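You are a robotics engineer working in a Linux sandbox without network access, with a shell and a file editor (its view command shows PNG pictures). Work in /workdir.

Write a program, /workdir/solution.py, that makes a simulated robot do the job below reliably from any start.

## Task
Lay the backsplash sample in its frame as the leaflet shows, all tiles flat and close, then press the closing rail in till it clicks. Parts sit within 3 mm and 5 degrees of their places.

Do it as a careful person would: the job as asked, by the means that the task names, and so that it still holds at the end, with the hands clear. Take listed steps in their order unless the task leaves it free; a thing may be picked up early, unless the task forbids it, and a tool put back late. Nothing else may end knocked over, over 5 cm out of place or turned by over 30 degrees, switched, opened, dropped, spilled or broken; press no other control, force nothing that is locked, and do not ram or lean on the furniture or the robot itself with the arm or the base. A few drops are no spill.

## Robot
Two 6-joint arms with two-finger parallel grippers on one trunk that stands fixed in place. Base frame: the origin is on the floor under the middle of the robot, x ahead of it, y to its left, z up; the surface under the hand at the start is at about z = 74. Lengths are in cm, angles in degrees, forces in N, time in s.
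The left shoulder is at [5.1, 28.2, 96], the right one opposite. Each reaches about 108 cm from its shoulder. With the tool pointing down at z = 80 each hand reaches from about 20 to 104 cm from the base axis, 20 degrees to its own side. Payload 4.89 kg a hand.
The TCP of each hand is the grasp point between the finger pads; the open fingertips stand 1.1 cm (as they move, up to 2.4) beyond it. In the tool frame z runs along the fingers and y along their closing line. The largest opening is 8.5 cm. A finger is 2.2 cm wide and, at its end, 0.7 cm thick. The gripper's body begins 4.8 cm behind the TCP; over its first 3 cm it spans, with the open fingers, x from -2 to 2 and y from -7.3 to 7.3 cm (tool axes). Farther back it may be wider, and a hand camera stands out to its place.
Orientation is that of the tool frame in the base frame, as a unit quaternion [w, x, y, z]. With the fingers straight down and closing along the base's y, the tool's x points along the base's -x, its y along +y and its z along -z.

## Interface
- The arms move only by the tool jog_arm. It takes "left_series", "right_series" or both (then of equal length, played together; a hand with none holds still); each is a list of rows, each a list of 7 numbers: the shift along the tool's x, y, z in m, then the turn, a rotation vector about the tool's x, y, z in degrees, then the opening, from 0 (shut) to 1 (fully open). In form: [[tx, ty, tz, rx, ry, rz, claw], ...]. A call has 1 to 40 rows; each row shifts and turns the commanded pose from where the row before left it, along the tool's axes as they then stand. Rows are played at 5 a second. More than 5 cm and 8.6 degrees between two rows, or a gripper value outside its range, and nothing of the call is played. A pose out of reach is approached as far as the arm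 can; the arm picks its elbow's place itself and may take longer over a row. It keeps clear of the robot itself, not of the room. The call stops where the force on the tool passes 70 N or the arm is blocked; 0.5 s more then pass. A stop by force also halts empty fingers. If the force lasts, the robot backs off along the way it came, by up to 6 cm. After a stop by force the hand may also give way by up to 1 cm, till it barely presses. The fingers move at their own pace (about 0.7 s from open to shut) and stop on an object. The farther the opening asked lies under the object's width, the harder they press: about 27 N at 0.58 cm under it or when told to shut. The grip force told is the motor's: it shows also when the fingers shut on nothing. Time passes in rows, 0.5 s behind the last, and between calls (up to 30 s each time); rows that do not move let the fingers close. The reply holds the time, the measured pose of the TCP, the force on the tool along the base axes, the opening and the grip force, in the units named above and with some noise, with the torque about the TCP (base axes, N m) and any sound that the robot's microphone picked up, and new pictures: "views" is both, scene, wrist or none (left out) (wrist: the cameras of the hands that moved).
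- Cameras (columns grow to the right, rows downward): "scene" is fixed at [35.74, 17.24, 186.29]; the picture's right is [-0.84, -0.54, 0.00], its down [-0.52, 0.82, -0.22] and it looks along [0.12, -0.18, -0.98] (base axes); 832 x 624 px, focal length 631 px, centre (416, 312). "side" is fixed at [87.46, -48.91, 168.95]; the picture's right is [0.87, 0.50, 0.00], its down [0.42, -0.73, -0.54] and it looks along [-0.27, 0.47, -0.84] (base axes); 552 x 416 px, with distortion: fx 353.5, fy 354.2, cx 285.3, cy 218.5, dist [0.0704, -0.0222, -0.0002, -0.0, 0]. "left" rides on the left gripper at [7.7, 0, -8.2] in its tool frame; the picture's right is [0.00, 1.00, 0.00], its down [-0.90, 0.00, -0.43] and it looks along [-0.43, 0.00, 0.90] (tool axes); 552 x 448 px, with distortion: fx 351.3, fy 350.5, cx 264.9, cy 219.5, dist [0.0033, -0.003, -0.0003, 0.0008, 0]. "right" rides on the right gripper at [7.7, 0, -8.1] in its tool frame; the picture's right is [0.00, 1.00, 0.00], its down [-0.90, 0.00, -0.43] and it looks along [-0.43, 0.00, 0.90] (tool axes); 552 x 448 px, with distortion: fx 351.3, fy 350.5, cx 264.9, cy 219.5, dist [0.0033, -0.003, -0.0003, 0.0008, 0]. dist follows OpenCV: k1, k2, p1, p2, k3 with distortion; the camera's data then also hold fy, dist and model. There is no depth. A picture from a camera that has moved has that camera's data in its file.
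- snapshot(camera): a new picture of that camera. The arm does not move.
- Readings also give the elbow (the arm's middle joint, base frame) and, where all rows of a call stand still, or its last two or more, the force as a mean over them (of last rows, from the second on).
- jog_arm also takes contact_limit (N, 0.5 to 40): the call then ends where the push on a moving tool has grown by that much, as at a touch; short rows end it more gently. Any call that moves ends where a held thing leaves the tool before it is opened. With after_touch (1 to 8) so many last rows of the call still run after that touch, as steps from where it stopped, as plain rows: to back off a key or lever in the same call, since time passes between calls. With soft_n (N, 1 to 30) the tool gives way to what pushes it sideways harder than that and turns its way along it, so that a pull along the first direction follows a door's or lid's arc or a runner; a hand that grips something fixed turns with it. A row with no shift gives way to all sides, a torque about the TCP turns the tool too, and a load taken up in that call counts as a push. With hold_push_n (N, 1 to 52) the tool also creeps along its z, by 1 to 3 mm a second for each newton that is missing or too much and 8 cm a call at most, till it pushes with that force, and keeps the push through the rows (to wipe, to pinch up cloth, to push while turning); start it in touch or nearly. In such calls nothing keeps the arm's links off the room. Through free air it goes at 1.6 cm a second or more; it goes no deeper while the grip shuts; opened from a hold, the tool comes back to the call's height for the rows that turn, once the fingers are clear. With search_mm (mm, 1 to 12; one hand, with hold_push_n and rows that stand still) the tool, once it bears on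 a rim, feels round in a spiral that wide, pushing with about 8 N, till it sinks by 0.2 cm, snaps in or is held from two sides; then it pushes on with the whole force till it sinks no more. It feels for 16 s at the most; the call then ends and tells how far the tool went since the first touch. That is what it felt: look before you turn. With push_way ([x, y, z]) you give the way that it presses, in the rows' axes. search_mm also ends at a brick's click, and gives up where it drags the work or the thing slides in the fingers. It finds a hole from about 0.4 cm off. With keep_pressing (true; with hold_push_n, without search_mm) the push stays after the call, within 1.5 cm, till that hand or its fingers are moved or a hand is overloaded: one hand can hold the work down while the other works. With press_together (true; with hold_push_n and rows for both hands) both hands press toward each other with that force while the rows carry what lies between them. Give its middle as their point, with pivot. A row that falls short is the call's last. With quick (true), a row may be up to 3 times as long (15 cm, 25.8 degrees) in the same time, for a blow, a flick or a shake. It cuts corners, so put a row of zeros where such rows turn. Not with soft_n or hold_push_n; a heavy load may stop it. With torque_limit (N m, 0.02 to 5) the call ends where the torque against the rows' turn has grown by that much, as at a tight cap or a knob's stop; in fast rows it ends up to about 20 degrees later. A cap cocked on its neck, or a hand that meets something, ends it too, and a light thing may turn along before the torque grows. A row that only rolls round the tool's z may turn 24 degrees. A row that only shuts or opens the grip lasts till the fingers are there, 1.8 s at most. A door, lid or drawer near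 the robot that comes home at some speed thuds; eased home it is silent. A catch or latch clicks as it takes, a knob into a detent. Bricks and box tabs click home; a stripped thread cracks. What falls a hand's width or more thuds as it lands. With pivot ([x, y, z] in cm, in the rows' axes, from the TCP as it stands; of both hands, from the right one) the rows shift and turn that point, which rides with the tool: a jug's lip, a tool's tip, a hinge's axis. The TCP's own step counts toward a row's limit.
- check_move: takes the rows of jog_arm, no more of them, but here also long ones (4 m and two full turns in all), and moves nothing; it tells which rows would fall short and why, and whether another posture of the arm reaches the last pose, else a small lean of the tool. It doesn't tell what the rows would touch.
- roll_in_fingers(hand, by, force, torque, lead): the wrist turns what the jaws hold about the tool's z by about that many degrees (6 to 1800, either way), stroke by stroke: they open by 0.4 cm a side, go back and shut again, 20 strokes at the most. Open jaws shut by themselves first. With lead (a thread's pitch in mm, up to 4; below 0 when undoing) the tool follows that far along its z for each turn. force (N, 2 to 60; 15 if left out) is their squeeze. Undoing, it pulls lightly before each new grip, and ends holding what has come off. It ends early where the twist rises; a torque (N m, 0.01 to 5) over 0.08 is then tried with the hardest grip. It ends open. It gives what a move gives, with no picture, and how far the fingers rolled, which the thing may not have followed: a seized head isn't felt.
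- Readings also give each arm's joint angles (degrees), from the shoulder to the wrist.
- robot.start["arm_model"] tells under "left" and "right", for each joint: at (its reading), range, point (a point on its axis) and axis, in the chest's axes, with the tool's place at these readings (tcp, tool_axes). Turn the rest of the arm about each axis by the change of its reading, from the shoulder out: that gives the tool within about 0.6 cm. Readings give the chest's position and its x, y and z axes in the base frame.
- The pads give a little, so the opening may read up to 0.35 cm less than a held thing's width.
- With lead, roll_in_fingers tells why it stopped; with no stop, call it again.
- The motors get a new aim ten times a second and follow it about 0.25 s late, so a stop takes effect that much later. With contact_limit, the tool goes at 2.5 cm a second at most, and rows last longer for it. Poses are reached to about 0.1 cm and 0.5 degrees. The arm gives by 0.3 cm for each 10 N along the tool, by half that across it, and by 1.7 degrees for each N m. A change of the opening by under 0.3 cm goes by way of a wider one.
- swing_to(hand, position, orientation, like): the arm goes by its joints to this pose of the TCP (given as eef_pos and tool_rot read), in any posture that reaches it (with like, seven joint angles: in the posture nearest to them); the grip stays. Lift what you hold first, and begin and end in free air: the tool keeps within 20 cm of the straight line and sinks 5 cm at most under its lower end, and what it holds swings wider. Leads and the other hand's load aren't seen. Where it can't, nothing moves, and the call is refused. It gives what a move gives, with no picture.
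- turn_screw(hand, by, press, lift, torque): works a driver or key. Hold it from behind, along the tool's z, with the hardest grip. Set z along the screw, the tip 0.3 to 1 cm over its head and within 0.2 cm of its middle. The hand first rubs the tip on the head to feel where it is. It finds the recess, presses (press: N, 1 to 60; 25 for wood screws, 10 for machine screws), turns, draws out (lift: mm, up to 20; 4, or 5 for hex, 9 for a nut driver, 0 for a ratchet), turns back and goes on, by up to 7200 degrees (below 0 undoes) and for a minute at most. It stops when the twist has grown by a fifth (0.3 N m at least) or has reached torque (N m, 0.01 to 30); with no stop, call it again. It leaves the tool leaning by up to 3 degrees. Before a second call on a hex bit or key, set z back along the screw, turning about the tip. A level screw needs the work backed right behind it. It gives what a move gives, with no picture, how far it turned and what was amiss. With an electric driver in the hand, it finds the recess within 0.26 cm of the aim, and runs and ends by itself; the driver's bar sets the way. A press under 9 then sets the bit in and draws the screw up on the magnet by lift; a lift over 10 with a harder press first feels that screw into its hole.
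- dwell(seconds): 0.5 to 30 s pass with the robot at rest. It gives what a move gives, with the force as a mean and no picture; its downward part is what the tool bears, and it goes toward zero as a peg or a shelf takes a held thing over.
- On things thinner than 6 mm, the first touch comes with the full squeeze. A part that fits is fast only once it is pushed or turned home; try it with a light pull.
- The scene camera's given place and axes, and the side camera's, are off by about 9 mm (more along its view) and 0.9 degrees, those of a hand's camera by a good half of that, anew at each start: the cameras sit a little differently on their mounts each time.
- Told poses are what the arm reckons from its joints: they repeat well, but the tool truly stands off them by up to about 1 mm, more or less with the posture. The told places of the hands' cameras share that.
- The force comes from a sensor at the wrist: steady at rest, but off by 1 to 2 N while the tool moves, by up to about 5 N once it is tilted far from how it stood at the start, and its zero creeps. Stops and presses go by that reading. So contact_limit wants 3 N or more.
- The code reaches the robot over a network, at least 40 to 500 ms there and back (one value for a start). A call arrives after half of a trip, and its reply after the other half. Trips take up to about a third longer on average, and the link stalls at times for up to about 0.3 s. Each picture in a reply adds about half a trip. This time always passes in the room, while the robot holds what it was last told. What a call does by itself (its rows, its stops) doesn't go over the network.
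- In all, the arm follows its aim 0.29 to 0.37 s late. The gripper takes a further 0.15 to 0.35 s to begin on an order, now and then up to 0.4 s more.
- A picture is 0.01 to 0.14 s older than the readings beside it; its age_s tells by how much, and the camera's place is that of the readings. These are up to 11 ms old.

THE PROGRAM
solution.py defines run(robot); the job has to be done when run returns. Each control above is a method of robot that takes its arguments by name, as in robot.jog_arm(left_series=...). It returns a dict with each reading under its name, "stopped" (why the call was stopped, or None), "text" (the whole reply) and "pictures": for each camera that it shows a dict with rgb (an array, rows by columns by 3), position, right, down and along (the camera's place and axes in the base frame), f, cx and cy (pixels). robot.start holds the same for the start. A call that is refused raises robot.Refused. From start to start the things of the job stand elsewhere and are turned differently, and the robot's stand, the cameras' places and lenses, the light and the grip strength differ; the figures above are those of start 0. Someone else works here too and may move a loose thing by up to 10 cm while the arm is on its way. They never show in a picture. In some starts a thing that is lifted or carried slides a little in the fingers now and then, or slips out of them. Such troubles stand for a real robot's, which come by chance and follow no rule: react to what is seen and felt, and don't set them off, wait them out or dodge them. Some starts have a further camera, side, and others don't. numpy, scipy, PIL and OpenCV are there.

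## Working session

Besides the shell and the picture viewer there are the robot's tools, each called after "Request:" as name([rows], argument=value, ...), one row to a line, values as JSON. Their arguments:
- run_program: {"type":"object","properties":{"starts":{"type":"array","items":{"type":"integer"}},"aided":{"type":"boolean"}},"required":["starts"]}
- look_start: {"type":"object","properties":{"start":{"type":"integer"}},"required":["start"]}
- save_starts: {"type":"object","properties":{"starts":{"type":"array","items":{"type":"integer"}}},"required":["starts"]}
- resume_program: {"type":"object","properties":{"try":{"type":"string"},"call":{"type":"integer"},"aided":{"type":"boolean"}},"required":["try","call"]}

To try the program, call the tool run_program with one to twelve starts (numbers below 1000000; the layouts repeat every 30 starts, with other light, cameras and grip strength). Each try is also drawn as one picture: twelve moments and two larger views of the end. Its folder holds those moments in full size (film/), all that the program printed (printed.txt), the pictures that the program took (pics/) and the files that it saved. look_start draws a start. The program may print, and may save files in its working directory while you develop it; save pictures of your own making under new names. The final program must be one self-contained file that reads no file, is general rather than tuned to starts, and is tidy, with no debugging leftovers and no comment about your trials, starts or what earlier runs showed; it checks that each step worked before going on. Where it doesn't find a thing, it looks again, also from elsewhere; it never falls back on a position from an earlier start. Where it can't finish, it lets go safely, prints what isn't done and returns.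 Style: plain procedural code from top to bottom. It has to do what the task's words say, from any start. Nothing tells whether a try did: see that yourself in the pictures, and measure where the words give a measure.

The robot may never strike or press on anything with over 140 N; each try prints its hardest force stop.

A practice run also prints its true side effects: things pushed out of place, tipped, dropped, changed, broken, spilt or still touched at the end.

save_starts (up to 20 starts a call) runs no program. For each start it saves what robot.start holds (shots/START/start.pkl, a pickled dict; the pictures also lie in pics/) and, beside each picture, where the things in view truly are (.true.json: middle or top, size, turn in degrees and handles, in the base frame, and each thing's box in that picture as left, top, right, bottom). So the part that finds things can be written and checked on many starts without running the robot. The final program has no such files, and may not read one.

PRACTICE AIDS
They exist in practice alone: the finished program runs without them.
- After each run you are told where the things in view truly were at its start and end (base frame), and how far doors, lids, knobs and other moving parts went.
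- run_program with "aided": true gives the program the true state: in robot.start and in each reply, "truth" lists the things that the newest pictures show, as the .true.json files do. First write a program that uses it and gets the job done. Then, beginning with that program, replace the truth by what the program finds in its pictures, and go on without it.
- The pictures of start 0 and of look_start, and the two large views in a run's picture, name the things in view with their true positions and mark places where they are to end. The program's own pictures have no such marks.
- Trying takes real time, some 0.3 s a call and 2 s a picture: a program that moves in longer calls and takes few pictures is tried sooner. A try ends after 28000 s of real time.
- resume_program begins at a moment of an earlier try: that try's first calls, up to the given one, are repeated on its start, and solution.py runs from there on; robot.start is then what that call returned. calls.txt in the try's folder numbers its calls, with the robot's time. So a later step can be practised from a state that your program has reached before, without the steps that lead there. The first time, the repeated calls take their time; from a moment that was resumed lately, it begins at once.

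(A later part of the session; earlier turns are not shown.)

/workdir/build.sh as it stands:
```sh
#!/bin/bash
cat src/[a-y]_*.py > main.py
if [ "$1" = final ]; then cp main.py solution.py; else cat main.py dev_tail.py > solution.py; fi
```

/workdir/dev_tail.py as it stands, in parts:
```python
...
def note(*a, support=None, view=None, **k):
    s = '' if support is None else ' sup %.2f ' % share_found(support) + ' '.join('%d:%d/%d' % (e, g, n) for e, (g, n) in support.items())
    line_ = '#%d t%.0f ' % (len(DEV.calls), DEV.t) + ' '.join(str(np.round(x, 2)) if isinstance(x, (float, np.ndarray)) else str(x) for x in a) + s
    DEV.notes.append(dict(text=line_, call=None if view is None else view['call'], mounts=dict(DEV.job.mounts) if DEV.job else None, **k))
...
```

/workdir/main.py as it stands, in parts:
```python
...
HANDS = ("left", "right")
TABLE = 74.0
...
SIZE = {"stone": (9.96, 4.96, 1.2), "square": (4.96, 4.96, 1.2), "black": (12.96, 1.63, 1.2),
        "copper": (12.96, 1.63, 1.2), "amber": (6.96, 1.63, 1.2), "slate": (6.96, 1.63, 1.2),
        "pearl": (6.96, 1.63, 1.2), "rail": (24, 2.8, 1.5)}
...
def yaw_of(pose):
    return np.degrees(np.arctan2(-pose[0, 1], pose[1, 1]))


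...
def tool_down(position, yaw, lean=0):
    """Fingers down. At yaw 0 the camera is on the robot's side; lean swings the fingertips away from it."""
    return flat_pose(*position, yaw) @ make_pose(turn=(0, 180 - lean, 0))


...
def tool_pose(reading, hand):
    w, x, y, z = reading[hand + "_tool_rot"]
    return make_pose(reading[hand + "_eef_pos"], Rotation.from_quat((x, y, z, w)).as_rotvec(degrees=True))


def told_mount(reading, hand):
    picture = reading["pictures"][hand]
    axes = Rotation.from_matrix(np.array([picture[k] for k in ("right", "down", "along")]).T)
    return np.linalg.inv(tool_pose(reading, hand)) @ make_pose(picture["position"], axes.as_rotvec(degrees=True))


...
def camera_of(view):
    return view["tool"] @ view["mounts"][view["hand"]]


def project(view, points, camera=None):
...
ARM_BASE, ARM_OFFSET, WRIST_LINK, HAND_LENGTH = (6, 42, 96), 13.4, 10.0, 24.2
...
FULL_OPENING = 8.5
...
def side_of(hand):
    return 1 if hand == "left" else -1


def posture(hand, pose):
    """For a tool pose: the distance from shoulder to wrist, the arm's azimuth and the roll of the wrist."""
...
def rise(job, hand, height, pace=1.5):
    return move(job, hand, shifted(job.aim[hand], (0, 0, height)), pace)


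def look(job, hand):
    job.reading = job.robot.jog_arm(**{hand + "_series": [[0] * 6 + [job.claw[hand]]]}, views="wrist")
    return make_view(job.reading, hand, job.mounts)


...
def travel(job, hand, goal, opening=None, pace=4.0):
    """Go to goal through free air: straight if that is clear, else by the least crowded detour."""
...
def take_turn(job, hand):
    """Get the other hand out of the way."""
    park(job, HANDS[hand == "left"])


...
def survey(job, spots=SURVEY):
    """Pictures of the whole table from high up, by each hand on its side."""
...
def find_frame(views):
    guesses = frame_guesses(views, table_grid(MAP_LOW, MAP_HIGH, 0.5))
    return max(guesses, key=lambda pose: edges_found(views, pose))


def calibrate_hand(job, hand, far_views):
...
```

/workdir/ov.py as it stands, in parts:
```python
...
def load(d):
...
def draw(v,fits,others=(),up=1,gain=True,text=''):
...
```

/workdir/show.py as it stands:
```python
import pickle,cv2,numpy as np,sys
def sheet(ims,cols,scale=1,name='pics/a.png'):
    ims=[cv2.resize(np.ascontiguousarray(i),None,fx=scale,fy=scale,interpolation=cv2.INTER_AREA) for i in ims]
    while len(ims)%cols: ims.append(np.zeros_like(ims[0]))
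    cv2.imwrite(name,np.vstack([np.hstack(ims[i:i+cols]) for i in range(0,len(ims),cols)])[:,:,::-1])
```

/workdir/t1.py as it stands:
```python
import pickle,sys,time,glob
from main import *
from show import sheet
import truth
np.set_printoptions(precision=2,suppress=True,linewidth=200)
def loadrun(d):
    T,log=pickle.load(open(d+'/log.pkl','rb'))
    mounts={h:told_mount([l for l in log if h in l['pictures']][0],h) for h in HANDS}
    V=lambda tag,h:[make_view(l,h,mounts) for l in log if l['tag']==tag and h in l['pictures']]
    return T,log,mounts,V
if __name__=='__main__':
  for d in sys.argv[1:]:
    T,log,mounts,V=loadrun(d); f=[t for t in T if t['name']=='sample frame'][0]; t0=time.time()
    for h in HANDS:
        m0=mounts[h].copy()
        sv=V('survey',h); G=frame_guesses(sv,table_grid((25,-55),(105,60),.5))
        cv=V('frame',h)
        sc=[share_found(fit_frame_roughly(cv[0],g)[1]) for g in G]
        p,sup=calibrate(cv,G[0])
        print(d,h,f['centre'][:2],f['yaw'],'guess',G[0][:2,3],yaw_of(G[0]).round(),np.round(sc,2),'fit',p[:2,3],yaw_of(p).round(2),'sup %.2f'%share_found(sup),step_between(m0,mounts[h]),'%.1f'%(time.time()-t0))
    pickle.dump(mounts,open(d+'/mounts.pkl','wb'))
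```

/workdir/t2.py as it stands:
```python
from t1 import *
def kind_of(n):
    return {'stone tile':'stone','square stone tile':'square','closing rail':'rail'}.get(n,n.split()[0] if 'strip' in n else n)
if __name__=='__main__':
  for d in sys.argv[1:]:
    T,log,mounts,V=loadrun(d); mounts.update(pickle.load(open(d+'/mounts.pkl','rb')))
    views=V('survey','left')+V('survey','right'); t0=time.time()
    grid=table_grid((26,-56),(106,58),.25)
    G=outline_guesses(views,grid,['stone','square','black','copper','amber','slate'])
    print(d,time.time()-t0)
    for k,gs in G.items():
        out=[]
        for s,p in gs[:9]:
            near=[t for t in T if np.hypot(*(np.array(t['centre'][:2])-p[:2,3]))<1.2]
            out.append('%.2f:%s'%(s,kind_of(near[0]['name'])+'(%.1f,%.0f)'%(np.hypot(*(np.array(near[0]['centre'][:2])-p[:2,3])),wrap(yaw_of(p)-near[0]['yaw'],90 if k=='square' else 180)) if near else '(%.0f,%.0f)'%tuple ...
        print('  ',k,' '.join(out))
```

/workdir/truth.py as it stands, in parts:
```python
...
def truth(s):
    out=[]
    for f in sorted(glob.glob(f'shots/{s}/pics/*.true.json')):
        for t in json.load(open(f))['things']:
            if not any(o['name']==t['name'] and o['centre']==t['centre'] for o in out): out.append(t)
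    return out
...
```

```bash
cd /workdir && cat ov.py cl.py sv.py t8.py truth.py; ls runs | tail -20; ls runs/013_start3 | head; nproc; free -g
```

```text
"""ov.py RUN PATTERN [cols] [scale] : overlays of notes whose text matches"""
import sys,re,pickle,glob
from main import *
from show import sheet
np.set_printoptions(precision=2,suppress=True,linewidth=200)
def load(d):
    d=d if d.startswith('runs/') else 'runs/'+d
    calls,notes,T=pickle.load(open(d+'/log.pkl','rb'))
    files=[f for f in sorted(glob.glob(d+'/pics/*.png')) if '/000_' not in f]; idx=[i for i,c in enumerate(calls) if i and c['pictures']]; files=dict(zip(idx[::-1],files[::-1]))
    def view(i,mounts):
        r=dict(calls[i]); h=[c for c in r['pictures'] if c in HANDS][0]
        rgb=cv2.imread(files[i])[:,:,::-1]
        r['pictures']={h:dict(r['pictures'][h],rgb=rgb)}
        v=make_view(r,h,dict(mounts)); v['rgb']=rgb; v['call']=i
        return v
    return calls,notes,T,view
def draw(v,fits,others=(),up=1,gain=True,text=''):
    im=v['rgb'].astype('f')
    if gain: im=255*(im/255)**0.75
    im=cv2.resize(im.astype(np.uint8),None,fx=up,fy=up,interpolation=cv2.INTER_CUBIC)
    m=cv2.resize(unhidden(v),im.shape[1::-1]); cs,_=cv2.findContours((m<.5).astype(np.uint8),cv2.RETR_LIST,cv2.CHAIN_APPROX_SIMPLE); cv2.drawContours(im,cs,-1,(255,255,0),1)
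    for (b,p),c in zip(fits,[(0,255,0),(255,0,255),(0,255,255),(255,0,0)]*5):
        pts,_,_=outline_points(v,b,p,others)
        if len(pts):
            for x,y in (project(v,apply(p,pts))+.5)*up-.5: cv2.circle(im,(int(x*16),int(y*16)),16,c,-1,cv2.LINE_AA,4)
    cv2.putText(im,text,(4,16),0,.5,(255,255,255),1)
    return im
if __name__=='__main__':
    ims=[]
    for d in sys.argv[1].split(','):
        calls,notes,T,view=load(d); by={}
        for n in notes:
            if n['call'] is not None and re.search(sys.argv[2],n['text']): by.setdefault(n['call'],[]).append(n)
        for c,ns in by.items():
            ims.append(draw(view(c,ns[0]['mounts']),sum([n.get('fits',[]) for n in ns],[]),sum([list(n.get('others',[])) for n in ns],[]),text=d[-7:]+' '+ns[0]['text'][:40]))
    sheet(ims[:12],int(sys.argv[3]) if len(sys.argv)>3 else 3,float(sys.argv[4]) if len(sys.argv)>4 else 1)
from ov import *
calls,notes,T,view=load(sys.argv[1])
for i in range(int(sys.argv[2]),min(int(sys.argv[3])+1,len(calls))):
    c=calls[i]; k=[k for k in c['kw'] if 'series' in k][0]; h=k[:-7]
    extra=[l for l in c['text'].split('\n') if not re.match(r'(t:|left|right|chest)',l)]
    print(i,c['t'],h[0],len(c['kw'][k]),{a:b for a,b in c['kw'].items() if a not in(k,'views')} or '',c[h+'_eef_pos'],'y%.1f'%yaw_of(tool_pose(c,h)),'F',c[h+'_wrist_force'],'w',c[h+'_width'],c[h+'_grip_force'],'PIC' if c['pictures'] else '',c['stopped'] or '',' '.join(extra) if not c['stopped'] else '')
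"""survey data loader: surveys() yields name, views, frame, truth"""
from ov import *
import t1,truth,os
from t2 import kind_of
def survey_of(d):
    if '007_' in d:
        T,log,mounts,V=t1.loadrun(d); mounts.update(pickle.load(open(d+'/mounts.pkl','rb')))
        views=V('survey','left')+V('survey','right')
    else:
        calls,notes,T,view=load(d); n=[n for n in notes if 'views' in n]
        if not n: return None
        views=[view(i,n[0]['mounts']) for i in n[0]['views']]
    s=int(d.split('start')[1])
    if not T: T=truth.truth(s%30)
    f=[t for t in T if t['name']=='sample frame'][0]
    return views,flat_pose(*f['centre'][:2],74,f['yaw']),T
def label(T,p):
    near=[t for t in T if np.hypot(*(np.array(t['centre'][:2])-p[:2,3]))<1.2]
    return kind_of(near[0]['name']) if near else '(%.0f,%.0f)'%tuple(p[:2,3])
from sv import *
import main,time
ALL=['stone']*5+['square']*2+['black']*2+['copper','amber','slate','pearl','rail']
N={}
main.note=lambda *a,**k:N.update(k)
for d in sys.argv[1:]:
    r=survey_of(d)
    if r is None: continue
    views,F,T=r; job=SimpleNamespace(frame=F); t0=time.time()
    parts=find_parts(job,views,ALL)
    bad=[(p.kind,label(T,p.pose),round(p.score,2)) for p in parts if label(T,p.pose)!=p.kind]
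    miss=[(kind_of(t['name']),t['centre'][:2]) for t in T if kind_of(t['name']) in SIZE and not any(np.hypot(*(p.pose[:2,3]-t['centre'][:2]))<1.2 for p in parts)]
    false=sorted([(round(float(p.score),2),p.kind,label(T,p.pose)) for p in N['rated'] if not any(distance_to(p.pose[:3,3],q.pose,body_of(q.kind)[0])<.3 for q in parts) and distance_to(p.pose[:3,3],F,FRAME[0])>0])[::-1][:2]
    w=min(parts,key=lambda p:p.score)
    print(d[5:],len(parts),'weakest',w.kind,'%.2f'%w.score,'bad',bad,'miss',miss,'false',false,'%.0fs'%(time.time()-t0))
import json,glob,pickle
def truth(s):
    out=[]
    for f in sorted(glob.glob(f'shots/{s}/pics/*.true.json')):
        for t in json.load(open(f))['things']:
            if not any(o['name']==t['name'] and o['centre']==t['centre'] for o in out): out.append(t)
    return out
def start(s): return pickle.load(open(f'shots/{s}/start.pkl','rb'))
003_start24
004_start22
005_start22
006_start22
007_start0
007_start1
007_start13
007_start24
007_start28
007_start4
010_start20
010_start6
011_start20
011_start6
012_start20
012_start6
013_start10
013_start20
013_start26
013_start3
calls.txt
film
film.png
log.pkl
notes.txt
pics
printed.txt
solution.py
2
               total        used        free      shared  buff/cache   available
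Mem:               3           0           3           0           0           3
Swap:              0           0           0
```

View /workdir/start0/pics/000_scene.png

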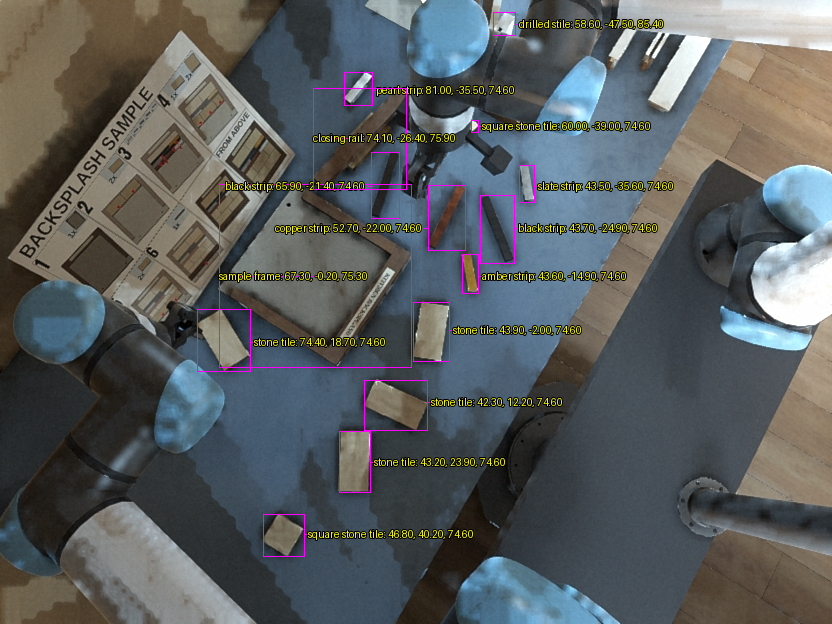

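```bash
cd /workdir && python3 cl.py 013_start10 250 262; echo; tail -12 runs/013_start10/notes.txt | cut -c1-220; echo; head -14 runs/013_start26/notes.txt | cut -c1-260
```

```text
250 537.2 l 1  [64.57, 4.53, 95.14] y-1.7 F [-0.5, 0.4, -0.3] w 8.47 0.1 PIC  
251 540.8 l 13  [42.02, 46.26, 109.78] y-0.5 F [0.4, -0.3, 0.7] w 8.47 0.1   
252 544.7 r 15  [67.14, -31.6, 83.29] y-41.8 F [-0.1, 1.1, -0.6] w 7.03 0.1   
253 545.7 r 1  [67.13, -31.64, 83.26] y-41.8 F [-0.6, 1.3, -0.7] w 7.03 0.0 PIC  
254 547.3 r 3  [67.3, -31.51, 78.44] y-36.1 F [-0.2, 1.4, -0.3] w 7.03 0.1   the right forearm leant on something, up to 16 N
255 549.7 r 7 {'contact_limit': 5.0} [67.76, -31.44, 79.77] y-36.1 F [0.4, 1.2, -0.8] w 7.03 0.0  stopped in row 5 (right hand): the arm was blocked (forearm on something outside); the commanded pose is now the measured one 
256 551.3 r 4  [67.58, -31.5, 86.73] y-36.1 F [0.0, 0.9, -0.9] w 7.03 0.1   hardest press of base, trunk or arm so far: 80 N stops so far: 1
257 554.6 r 12  [41.92, -45.99, 110.03] y-0.2 F [0.0, 1.4, -1.0] w 8.52 0.1   hardest press of base, trunk or arm so far: 80 N stops so far: 1
258 556.8 l 7  [45.84, 20.28, 111.94] y-0.3 F [-1.0, -0.9, 1.1] w 8.47 0.0   hardest press of base, trunk or arm so far: 80 N stops so far: 1
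259 557.9 l 1  [45.84, 20.29, 111.95] y-0.3 F [-0.5, -1.7, 0.3] w 8.47 0.1 PIC  hardest press of base, trunk or arm so far: 80 N stops so far: 1
260 560.4 l 8  [65.99, 40.21, 111.82] y-0.3 F [-1.2, -1.1, 1.1] w 8.47 0.0   hardest press of base, trunk or arm so far: 80 N stops so far: 1
261 561.5 l 1  [65.96, 40.18, 111.82] y-0.3 F [-0.8, -1.1, 0.5] w 8.47 0.0 PIC  hardest press of base, trunk or arm so far: 80 N stops so far: 1
262 563.6 l 6  [73.81, 20.09, 111.9] y-0.3 F [-0.3, -0.2, 0.4] w 8.47 0.0   hardest press of base, trunk or arm so far: 80 N stops so far: 1

#247 t532 push 0.03 False [-0.9, -0.1, 0.8]
#247 t532 pushed [ 0.03  0.03  0.    0.23 -0.12  0.36] False [-0.9, -0.1, 0.8]
#251 t537 frame [ 0.15 -0.06  0.08] sup 0.93 6:2/2 7:2/2 12:0/1 15:35/35 25:1/3 27:2/2 29:2/9 30:34/34 37:3/3 39:2/2 40:17/17 43:34/34
#251 t537 check stone [ 0.07  0.03 -0.2 ] true[0.08 0.08 0.02] y-0.7 tilt0 sup 0.90 0:17/17 3:16/16 6:3/8 7:8/8
#254 t546 refit square [0.15 0.01 5.49] [ 0.65 -0.03 -0.03  0.04] sup 1.00 1:12/12 2:13/13 6:11/11 7:11/11
#271 t578 parts square(67,-32)1.00 stone(54,38)0.98 stone(76,42)0.93 rail(77,-24)0.77
#273 t588 refit square [0.15 0.03 5.61] [ 0.65 -0.02 -0.05  0.04] sup 1.00 1:12/12 2:13/13 6:11/11 7:11/11
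#290 t624 parts square(67,-32)1.00 stone(54,38)0.98 stone(76,42)0.94 rail(78,-24)0.77
#292 t634 refit square [0.16 0.01 5.63] [ 0.65 -0.03 -0.03  0.03] sup 1.00 1:12/12 2:13/13 6:11/11 7:11/11
#309 t668 parts square(67,-32)1.00 stone(54,38)0.97 stone(76,42)0.93 rail(77,-24)0.77
#311 t681 refit square [0.16 0.03 5.54] [ 0.65 -0.03 -0.04  0.04] sup 1.00 1:12/12 2:13/13 6:11/11 7:11/11
#328 t716 parts square(67,-32)1.01 stone(54,38)0.98 stone(76,42)0.94 rail(77,-24)0.77

#34 t66 parts pearl(39,-45)1.07 stone(41,34)1.00 amber(38,-19)0.99 stone(56,20)0.91 black(53,-22)0.90 stone(69,32)0.89 stone(79,27)0.86 stone(36,14)0.85 square(72,17)0.81 copper(68,-22)0.60 slate(37,-12)0.51 square(64,-36)0.51
#36 t87 refit stone [0.11 0.15 1.38] [ 0.66  0.12 -0.3   0.06] sup 1.00 1:25/25 3:25/25 4:13/13 7:11/11
#39 t93 gripped stone 5.01 29.8 [-0.01 -0.03  0.05  0.05 -0.11  0.08]
#42 t98 held stone [ 0.05 -0.05 -0.09  0.02  0.18 -0.05] true[-0.09  0.06 -0.01] y1.5 tilt0 sup 0.92 1:15/22 3:23/23 4:23/23 7:17/17 8:1/1
#42 t98 frame [ 0.17 -0.45 -0.19] sup 0.62 6:56/61 12:0/32 15:6/27 18:10/11 27:0/7 30:45/52 31:28/51 40:18/23
#45 t105 nudged 0.09 True [-0.3, 1.6, -0.7]
#46 t107 landed [ 0.07 -1.82  0.03] False True [0.4, 0.7, 0.8]
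#50 t120 push 2.37 False [-0.3, 0.1, 0.7]
#51 t124 push -0.01 False [0.4, 0.3, 0.6]
#51 t124 pushed [-0.01 -0.01  0.06  0.    0.   -0.13] False [0.4, 0.3, 0.6]
#55 t128 frame [-0.06 -0.04 -0.01] sup 0.62 12:0/16 15:37/38 18:3/3 19:0/3 27:0/2 29:8/21 30:32/32 39:0/2 40:1/32 43:32/33
#55 t128 check stone [ 0.18 -0.01 -0.96] true[0.1  0.04 0.02] y0.4 tilt0 sup 0.67 0:16/16 3:0/15 6:7/7 7:7/7
#57 t136 refit stone [ 0.28  0.37 -0.82] [ 0.66  0.02 -0.08  0.03] sup 1.00 1:25/25 3:25/25 4:14/14 7:11/11
#60 t141 gripped stone 5.01 29.8 [ 0.06 -0.01  0.15  0.03 -0.23 -0.31]
```

View /workdir/runs/013_start26/film.png

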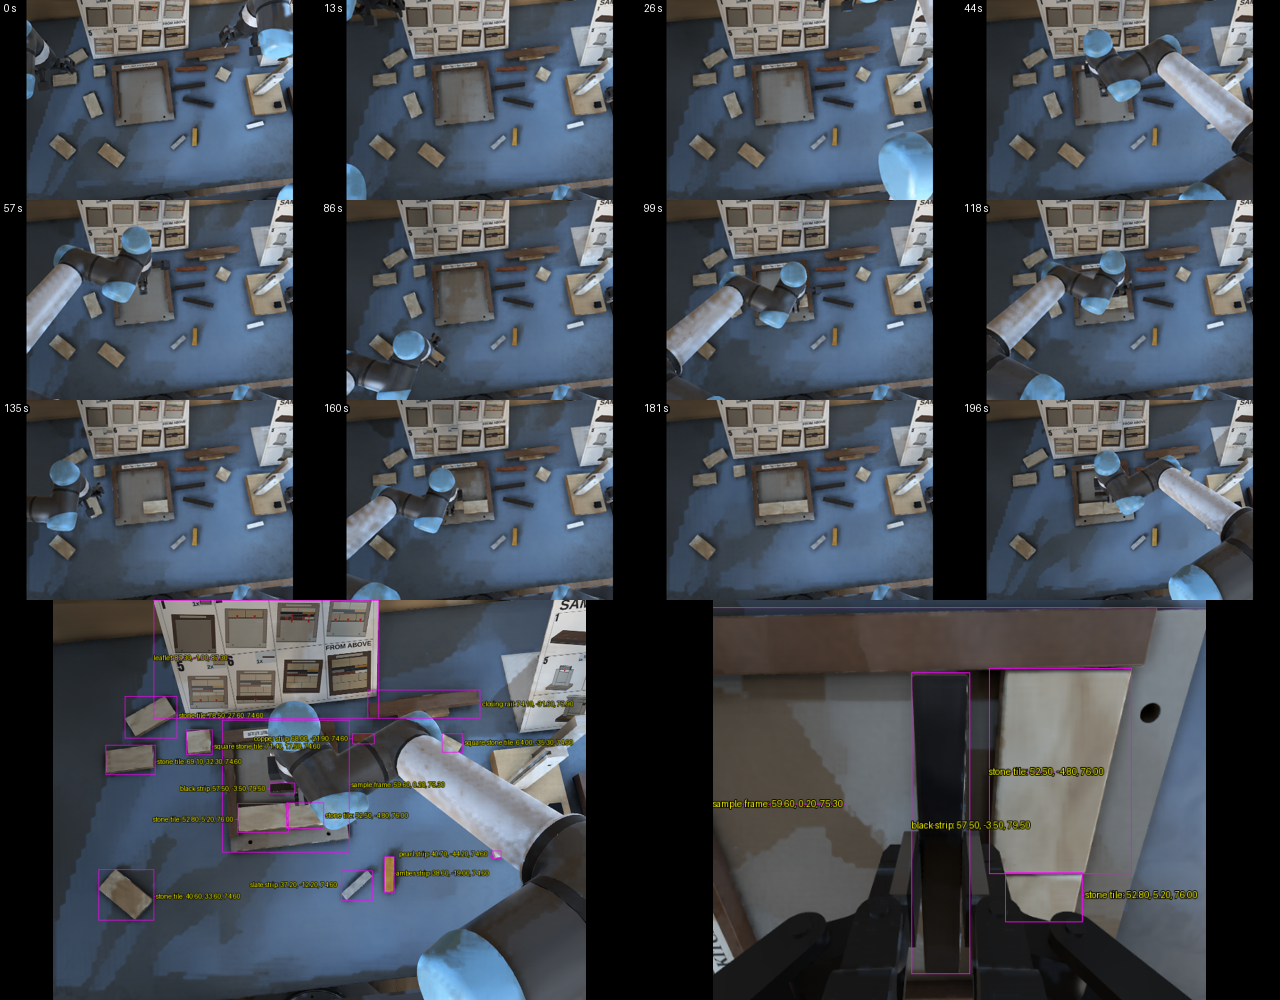

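View /workdir/runs/013_start10/film.png

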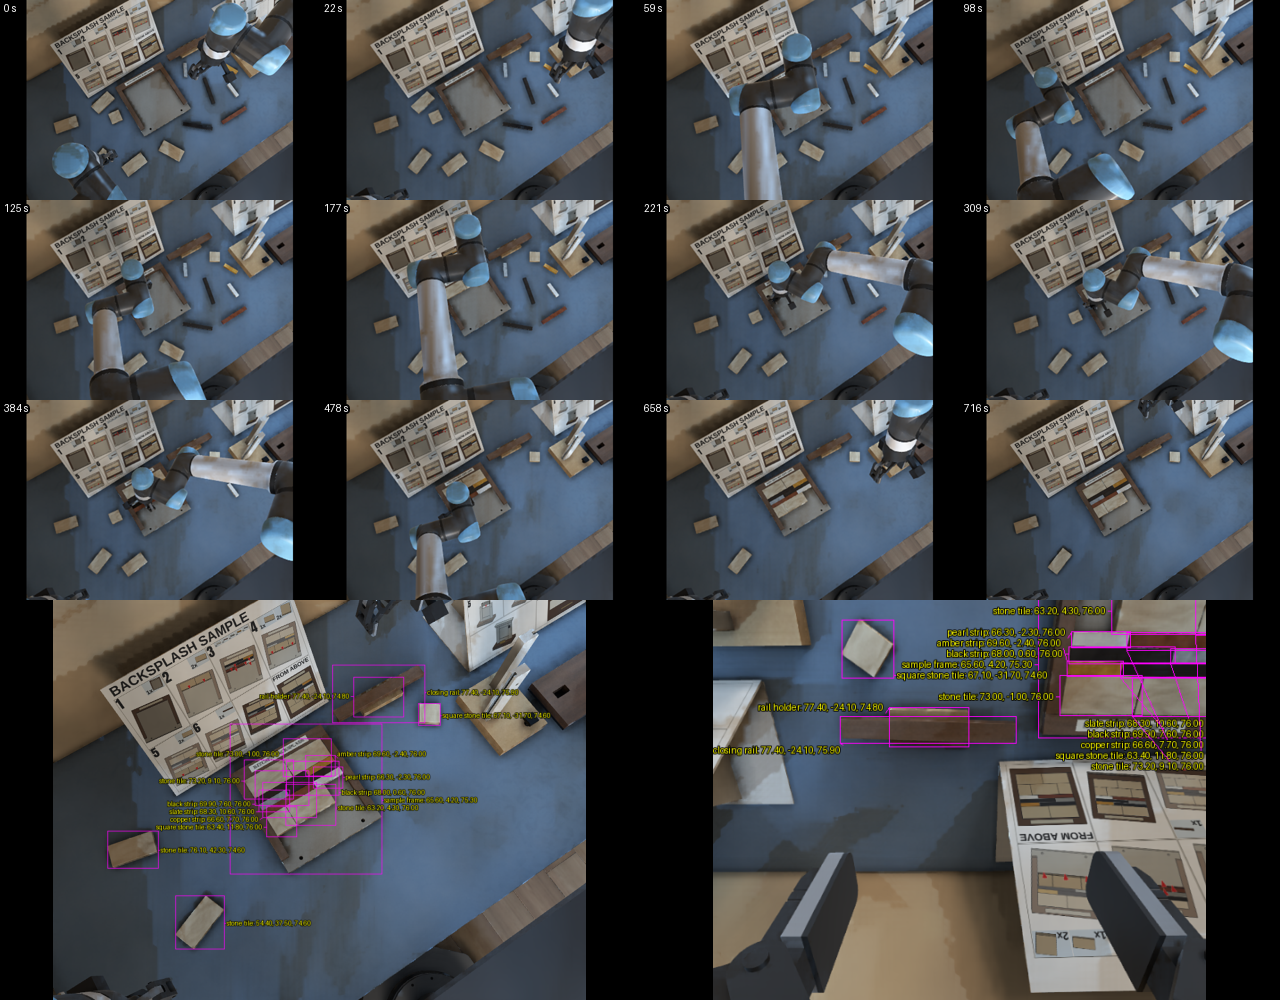

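```bash
cd /workdir && python3 - <<'E'
from ov import *
import truth
calls,notes,T,view=load('013_start10')
for t in T: print(t['name'],t['centre'],t.get('size'),t['yaw'])
c=calls[255]; print(c['text'])
print(calls[0]['arm_model']['right'])
E
```

```text
sample frame [65.6, 4.2, 75.3] [24.0, 25.8, 2.7] -91.0
stone tile [45.3, 26.1, 74.6] [10.0, 5.0, 1.2] 95.0
stone tile [41.6, 10.0, 74.6] [10.0, 5.0, 1.2] 29.0
black strip [54.8, -19.3, 74.6] [13.0, 1.6, 1.2] 163.0
amber strip [58.1, -34.4, 74.6] [7.0, 1.6, 1.2] -157.0
slate strip [69.1, -16.1, 74.6] [7.0, 1.6, 1.2] -31.0
black strip [44.2, -5.4, 74.6] [13.0, 1.6, 1.2] 47.0
copper strip [39.4, -21.9, 74.6] [13.0, 1.6, 1.2] -91.0
pearl strip [49.1, -28.7, 74.6] [7.0, 1.6, 1.2] -1.0
square stone tile [67.4, 22.5, 74.6] [5.0, 5.0, 1.2] 82.0
stone tile [54.4, 37.5, 74.6] [10.0, 5.0, 1.2] 111.0
square stone tile [67.1, -31.7, 74.6] [5.0, 5.0, 1.2] 144.0
stone tile [76.1, 42.3, 74.6] [10.0, 5.0, 1.2] -103.0
stone tile [76.2, 23.9, 74.6] [10.0, 5.0, 1.2] -76.0
closing rail [77.4, -24.1, 75.9] [24.0, 2.8, 2.5] -92.0
drilled stile [58.6, -42.5, 85.4] [3.8, 21.2, 1.9] -90.0
rail holder [77.4, -24.1, 74.8] [11.0, 5.0, 1.6] -92.0
leaflet [91.9, 7.7, 87.3] [42.0, 19.3, 26.5] -88.0
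t: 549.7
left_eef_pos: [42.06, 46.26, 109.79]
left_tool_rot: [-0.001, 0.003, 1.0, -0.003]
left_wrist_force: [0.0, -0.6, 0.2]
left_wrist_torque: [0.07, -0.02, -0.01]
left_width: 8.47
left_grip_force: 0.1
left_joint angles: [-28.6, -21.2, 0.0, 113.5, 92.1, 89.8, -28.9]
left_elbow: [-7.19, 33.99, 135.59]
right_eef_pos: [67.76, -31.44, 79.77]
right_tool_rot: [0.01, 0.31, 0.951, 0.005]
right_wrist_force: [0.4, 1.2, -0.8]
right_wrist_torque: [-0.19, 0.06, -0.02]
right_width: 7.03
right_grip_force: 0.0
right_joint angles: [-2.8, 33.0, 0.0, 102.4, 136.7, 89.8, 33.3]
right_elbow: [29.11, -42.4, 131.71]
right joints allow a turn about the tool's z of: [140.0, -200.0]
the right forearm leant on something, up to 81 N
chest position: [0.01, -0.0, 95.99]
chest axes: [[1.0, 0.0, 0.0], [0.0, 1.0, -0.0001], [0.0, 0.0001, 1.0]]
hardest press of base, trunk or arm so far: 80 N
stops so far: 1
stopped in row 5 (right hand): the arm was blocked (forearm on something outside); the commanded pose is now the measured one
{'at': [18.9, 10.11, 0.0, 88.07, 98.17, 89.91, 18.9], 'range': [[-170.0, 170.0], [-95.0, 112.0], [0.0, 0.0], [2.0, 164.0], [-66.0, 273.0], [-170.0, 170.0], [-175.0, 175.0]], 'point': [[6.0, -42.0, 0.0], [1.53, -28.94, 0.0], [1.53, -28.94, 0.0], [12.83, -38.92, 41.84], [49.54, -26.35, 36.26], [45.43, -14.34, 36.26], [54.88, -11.08, 26.26]], 'axis': [[0.0, 0.0, 1.0], [-0.324, 0.9461, 0.0], [0.0, 0.0, 0.0], [-0.324, 0.9461, 0.0], [0.324, -0.9461, 0.0], [-0.9461, -0.324, 0.0002], [-0.0008, 0.0015, -1.0]], 'slides': [False, False, False, False, False, False, False], 'tcp': [54.87, -11.06, 12.05], 'tool_axes': [[-1.0, 0.0, 0.0008], [0.0, 1.0, 0.0015], [-0.0008, 0.0015, -1.0]]}
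```

```bash
cd /workdir && python3 - <<'E'
from ov import *
import truth
from t2 import kind_of
def wrist1(hand,pose):
    side=side_of(hand)
    w=pose[:3,3]-HAND_LENGTH*pose[:3,2]
    az=np.radians(posture(hand,pose)[1]); n=np.array([-np.sin(az),np.cos(az),0])
    link=np.cross(pose[:3,2],n); link/=np.linalg.norm(link)
    return w, w-WRIST_LINK*link, w-WRIST_LINK*link+side*ARM_OFFSET*n
names=set()
for s in range(30):
    T=truth.truth(s)
    for t in T: names.add(t['name'])
    st=[t for t in T if 'stile' in t['name']]
    o=[(t['name'],t['centre'],t['size']) for t in T if kind_of(t['name']) not in SIZE and t['name'] not in('sample frame','rail holder','leaflet')]
    c=[]
    for t in T:
        k=kind_of(t['name'])
        if k in SIZE and st:
            p=tool_down((*t['centre'][:2],76.4),0)
            w=wrist1('right',p)
            d=np.hypot(*(w[2][:2]-st[0]['centre'][:2])); d1=np.hypot(*(w[1][:2]-st[0]['centre'][:2]))
            if min(d,d1)<12: c.append('%s(%.0f,%.0f)d%.0f/%.0f L%.0f'%(k,*t['centre'][:2],d,d1,posture('left',p)[0]))
    print(s,[x[1][:2] for x in o],c)
print(names)
print(wrist1('right',tool_down((54.87,-11.06,108.05),0)))
E
```

```text
0 [[58.6, -47.5]] ['black(66,-21)d12/25 L76', 'pearl(81,-36)d11/18 L97', 'square(60,-39)d11/13 L87', 'rail(74,-26)d9/21 L86']
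1 [] []
2 [[63.6, -42.5]] ['black(72,-16)d11/24 L77', 'square(76,-38)d7/7 L96', 'rail(83,-23)d11/21 L90']
3 [[58.6, -52.5]] ['copper(72,-32)d8/21 L88', 'rail(78,-35)d10/21 L95']
4 [[68.6, -42.5]] ['black(79,-20)d9/22 L84', 'pearl(78,-35)d5/8 L95', 'rail(87,-24)d10/19 L94']
5 [[63.6, -42.5]] ['slate(73,-33)d4/10 L90', 'black(73,-19)d9/22 L80', 'rail(82,-27)d9/18 L92']
6 [[58.6, -42.5]] ['black(67,-19)d9/22 L75', 'copper(58,-19)d11/24 L70', 'rail(76,-27)d8/17 L87']
7 [[58.6, -52.5]] ['slate(64,-34)d8/20 L85', 'pearl(65,-44)d7/12 L93', 'rail(76,-34)d9/21 L93']
8 [[58.6, -47.5]] ['pearl(69,-33)d2/15 L87', 'square(71,-42)d6/8 L96', 'rail(78,-28)d11/22 L89']
9 [[58.6, -52.5]] ['black(70,-31)d9/22 L86', 'square(70,-43)d2/12 L96', 'rail(78,-32)d12/23 L92']
10 [[58.6, -42.5]] ['slate(69,-16)d12/25 L75', 'square(67,-32)d3/11 L85', 'rail(77,-24)d11/20 L86']
11 [[53.6, -42.5]] ['black(61,-20)d8/21 L72', 'copper(55,-17)d11/24 L66', 'rail(70,-24)d9/19 L82']
12 [[58.6, -52.5]] ['black(68,-31)d8/22 L85', 'rail(77,-35)d8/20 L94']
13 [[63.6, -52.5]] ['amber(67,-40)d9/15 L92', 'square(72,-43)d4/12 L97', 'rail(83,-38)d8/18 L100']
14 [] []
15 [] []
16 [[58.6, -52.5]] ['pearl(69,-31)d8/22 L85', 'square(63,-42)d9/14 L91', 'rail(78,-33)d11/22 L93']
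17 [[68.6, -47.5]] ['slate(82,-40)d5/9 L101', 'black(73,-29)d7/19 L87', 'rail(88,-28)d11/22 L97']
18 [] []
19 [[58.6, -52.5]] ['square(70,-38)d3/16 L91', 'rail(80,-36)d11/21 L97']
20 [[53.6, -47.5]] ['black(61,-24)d10/23 L75', 'square(61,-37)d5/12 L86', 'rail(74,-32)d10/19 L90']
21 [] []
22 [] []
23 [] []
24 [] []
25 [[63.6, -52.5]] ['square(72,-42)d4/12 L97', 'rail(82,-36)d9/20 L98']
26 [[53.6, -47.5]] ['square(64,-35)d1/13 L86', 'rail(74,-32)d10/19 L89']
27 [[53.6, -52.5]] ['black(66,-28)d11/24 L81', 'copper(58,-30)d11/23 L78', 'pearl(66,-44)d2/12 L94', 'rail(73,-33)d11/22 L89']
28 [[63.6, -42.5]] ['amber(63,-32)d12/16 L82', 'rail(73,-22)d6/19 L82']
29 [[63.6, -42.5]] ['copper(72,-18)d10/23 L78', 'pearl(72,-34)d5/9 L90', 'rail(80,-22)d10/21 L87']
{'leaflet', 'sample frame', 'square stone tile', 'slate strip', 'pearl strip', 'drilled stile', 'amber strip', 'copper strip', 'closing rail', 'rail holder', 'black strip', 'stone tile'}
(array([ 54.87, -11.06, 132.25]), array([ 45.41, -14.31, 132.25]), array([ 49.76, -26.98, 132.25]))
```

```bash
cd /workdir && cat show.py && python3 - <<'E'
from ov import *
calls,notes,T,view=load('013_start10')
n=[n for n in notes if 'views' in n][0]
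sheet([draw(view(i,n['mounts']),[]) for i in n['views']],3,0.9)
E
```

```text
import pickle,cv2,numpy as np,sys
def sheet(ims,cols,scale=1,name='pics/a.png'):
    ims=[cv2.resize(np.ascontiguousarray(i),None,fx=scale,fy=scale,interpolation=cv2.INTER_AREA) for i in ims]
    while len(ims)%cols: ims.append(np.zeros_like(ims[0]))
    cv2.imwrite(name,np.vstack([np.hstack(ims[i:i+cols]) for i in range(0,len(ims),cols)])[:,:,::-1])
```

View /workdir/pics/a.png

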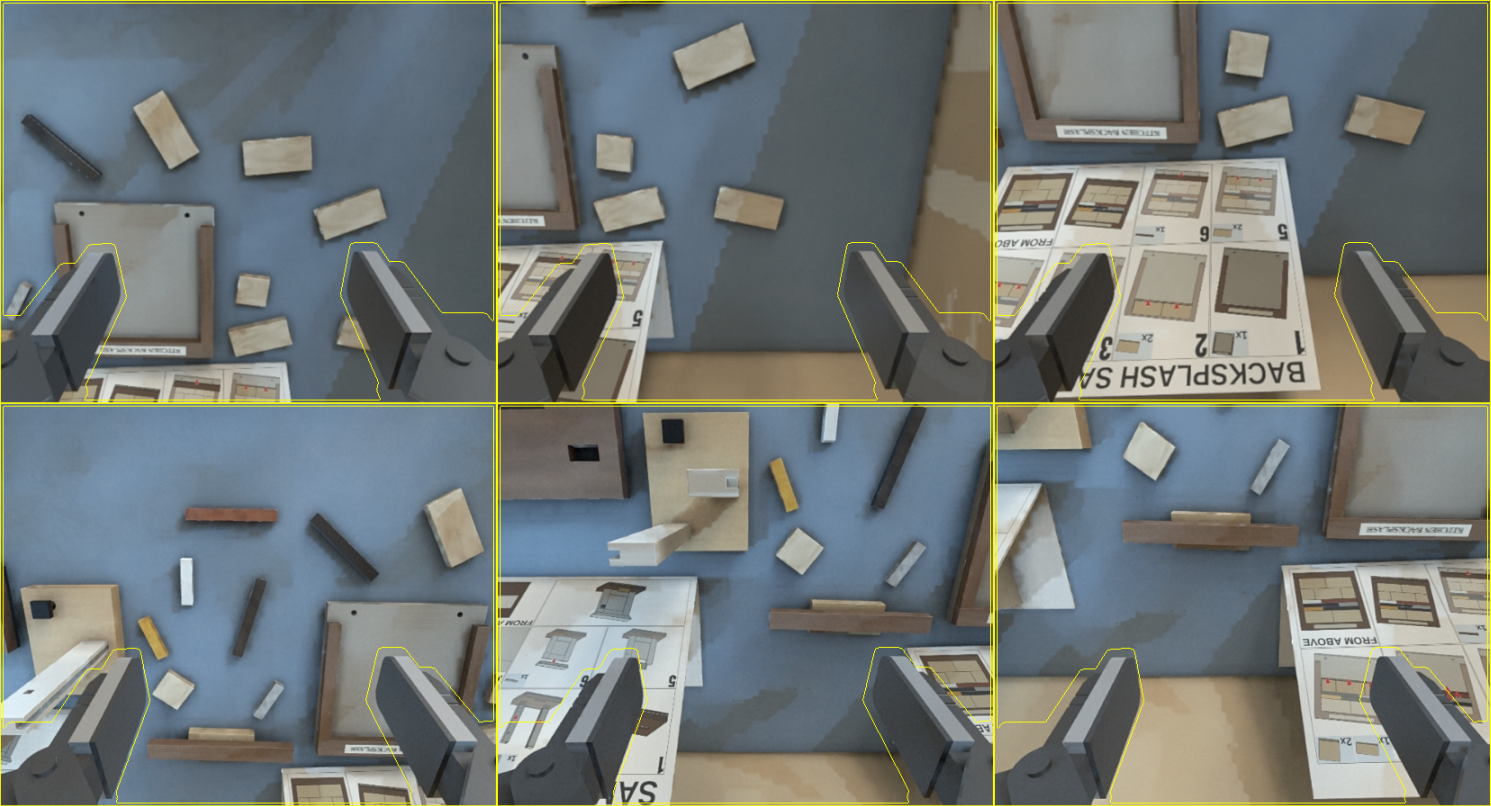

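```bash
cd /workdir && ls runs/013_start10/film runs/013_start26/film && python3 - <<'E'
import cv2,glob,numpy as np
from show import sheet
a=cv2.imread(sorted(glob.glob('runs/013_start10/film/*'))[3])[:,:,::-1]
b=cv2.imread(sorted(glob.glob('runs/013_start26/film/*'))[5])[:,:,::-1]
c=cv2.imread(sorted(glob.glob('runs/013_start26/film/*'))[11])[:,:,::-1]
d=cv2.imread(sorted(glob.glob('runs/013_start10/film/*'))[7])[:,:,::-1]
print(a.shape)
sheet([a,b,c,d],2,0.95)
E
```

```text
runs/013_start10/film:
00_0s.png
01_22s.png
02_59s.png
03_98s.png
04_125s.png
05_177s.png
06_221s.png
07_309s.png
08_384s.png
09_478s.png
10_658s.png
11_716s.png

runs/013_start26/film:
00_0s.png
01_13s.png
02_26s.png
03_44s.png
04_57s.png
05_86s.png
06_99s.png
07_118s.png
08_135s.png
09_160s.png
10_181s.png
11_196s.png
(400, 640, 3)
```

View /workdir/pics/a.png

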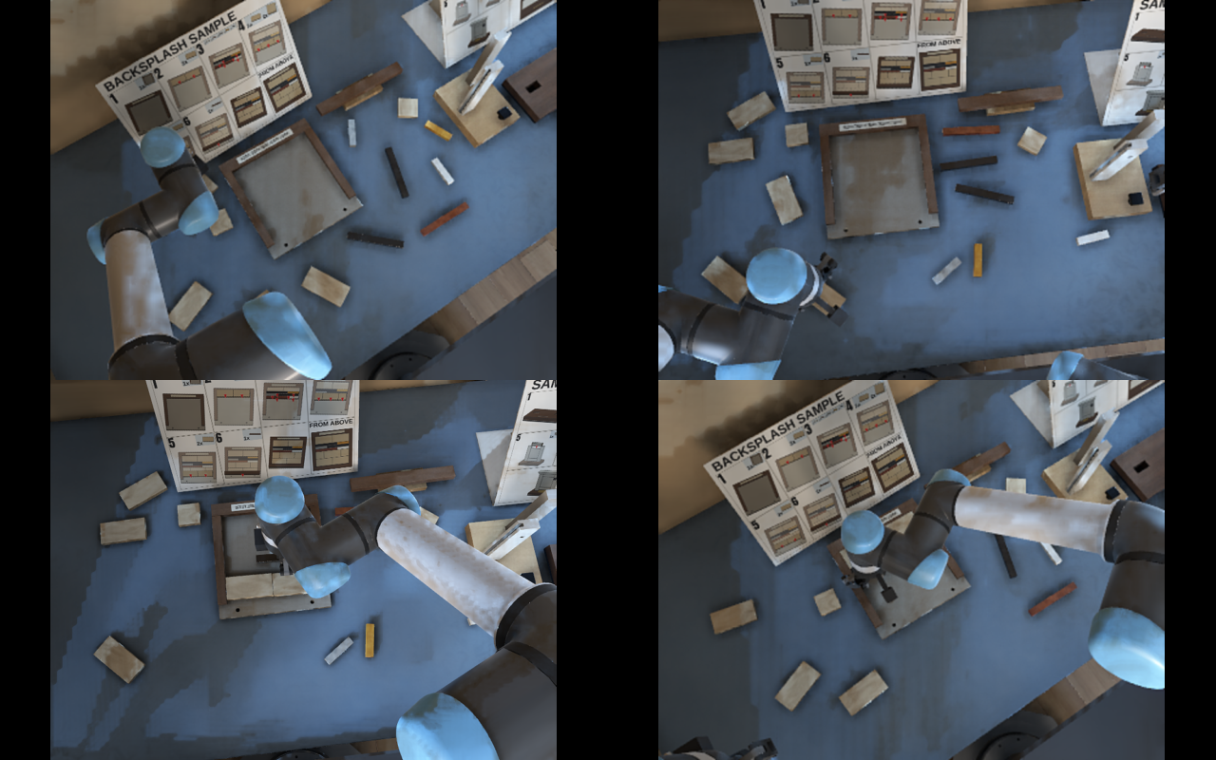

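```bash
cd /workdir && python3 - <<'E'
from ov import *
calls,notes,T,view=load('013_start10')
n=[n for n in notes if 'views' in n][0]
v=view(n['views'][4],n['mounts'])
im=v['rgb'].copy(); im=cv2.resize(im[0:230,60:330],None,fx=4,fy=4,interpolation=cv2.INTER_CUBIC)
for z,c in((96,(255,0,0)),(99,(0,255,0)),(76,(0,0,255))):
    P=np.array([(58.6+a*.95,-42.5+b*1.9,z) for a,b in((1,1),(1,-1),(-1,-1),(-1,1))])
    cv2.polylines(im,[np.int32((project(v,P)-(60,0)+.5)*4)],True,c,1)
cv2.imwrite('pics/a.png',im[:,:,::-1]); print(camera_of(v)[:3,3])
E
```

```text
[ 59.61 -40.48 121.  ]
```

View /workdir/pics/a.png

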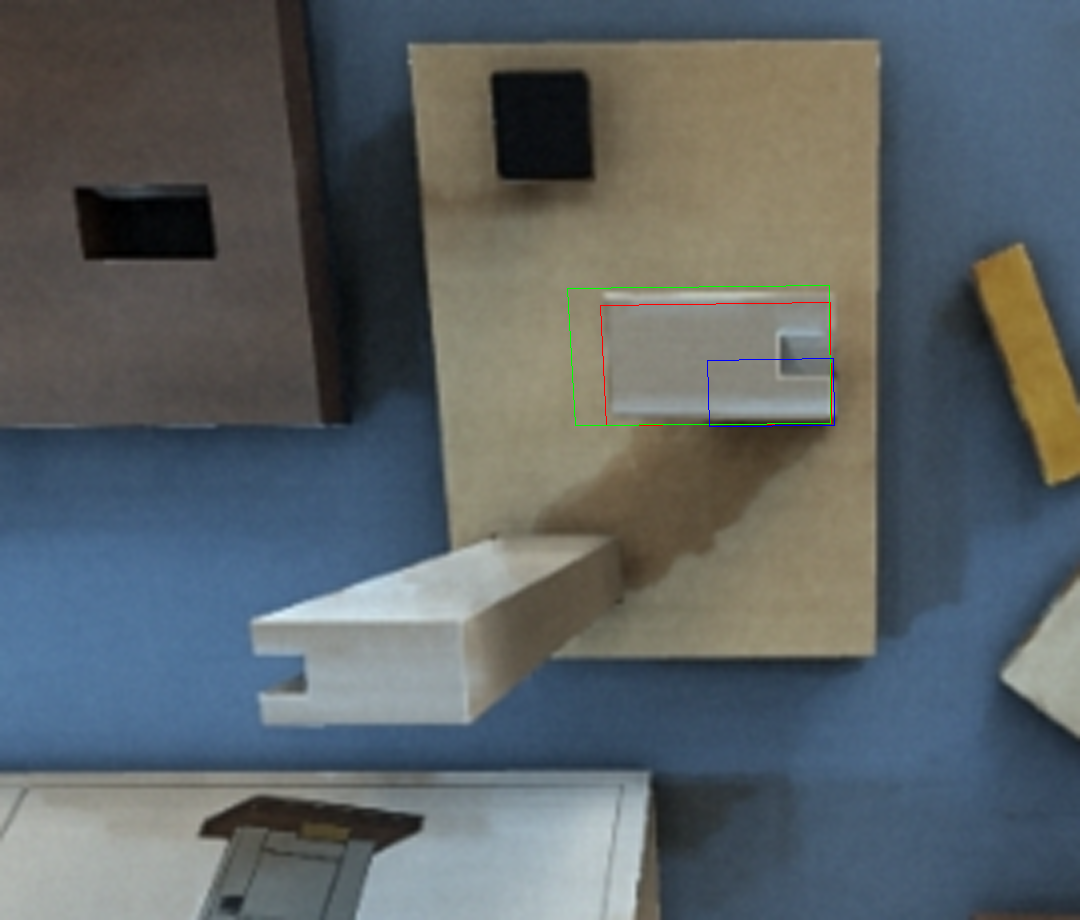

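```bash
cd /workdir
cat > exp.py <<'E'

def run(robot):
    start = robot.start
    job = SimpleNamespace(robot=robot, reading=start, frame=None, room=None, held=None, loose=[], laid=[],
                          aim={hand: tool_pose(start, hand) for hand in HANDS},
                          claw={hand: 1.0 for hand in HANDS},
                          mounts={hand: told_mount(start, hand) for hand in HANDS})
    for hand in HANDS:
        rise(job, hand, TABLE + 36 - job.aim[hand][2, 3], 4.0)
    views = survey(job)
    note("told", svy=[v['call'] for v in views])
    high = []
    for hand in HANDS[::-1]:
        take_turn(job, hand)
        for x, y in ((70, 38), (62, 33), (62, 45)):
            travel(job, hand, tool_down((x, y * side_of(hand), TABLE + 50), 0, -12), FULL_OPENING)
            high.append(look(job, hand))
    job.frame = find_frame(views)
    note("found", high=[v['call'] for v in high], frame=job.frame)
    for hand in HANDS:
        print(calibrate_hand(job, hand, views), end=' ')
    note("calibrated", views=[v['call'] for v in views], frame=job.frame)
    print(job.frame[:2, 3], yaw_of(job.frame))
E
./build.sh && cat main.py exp.py dev_tail.py > solution.py
```

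```text
(no output)
```

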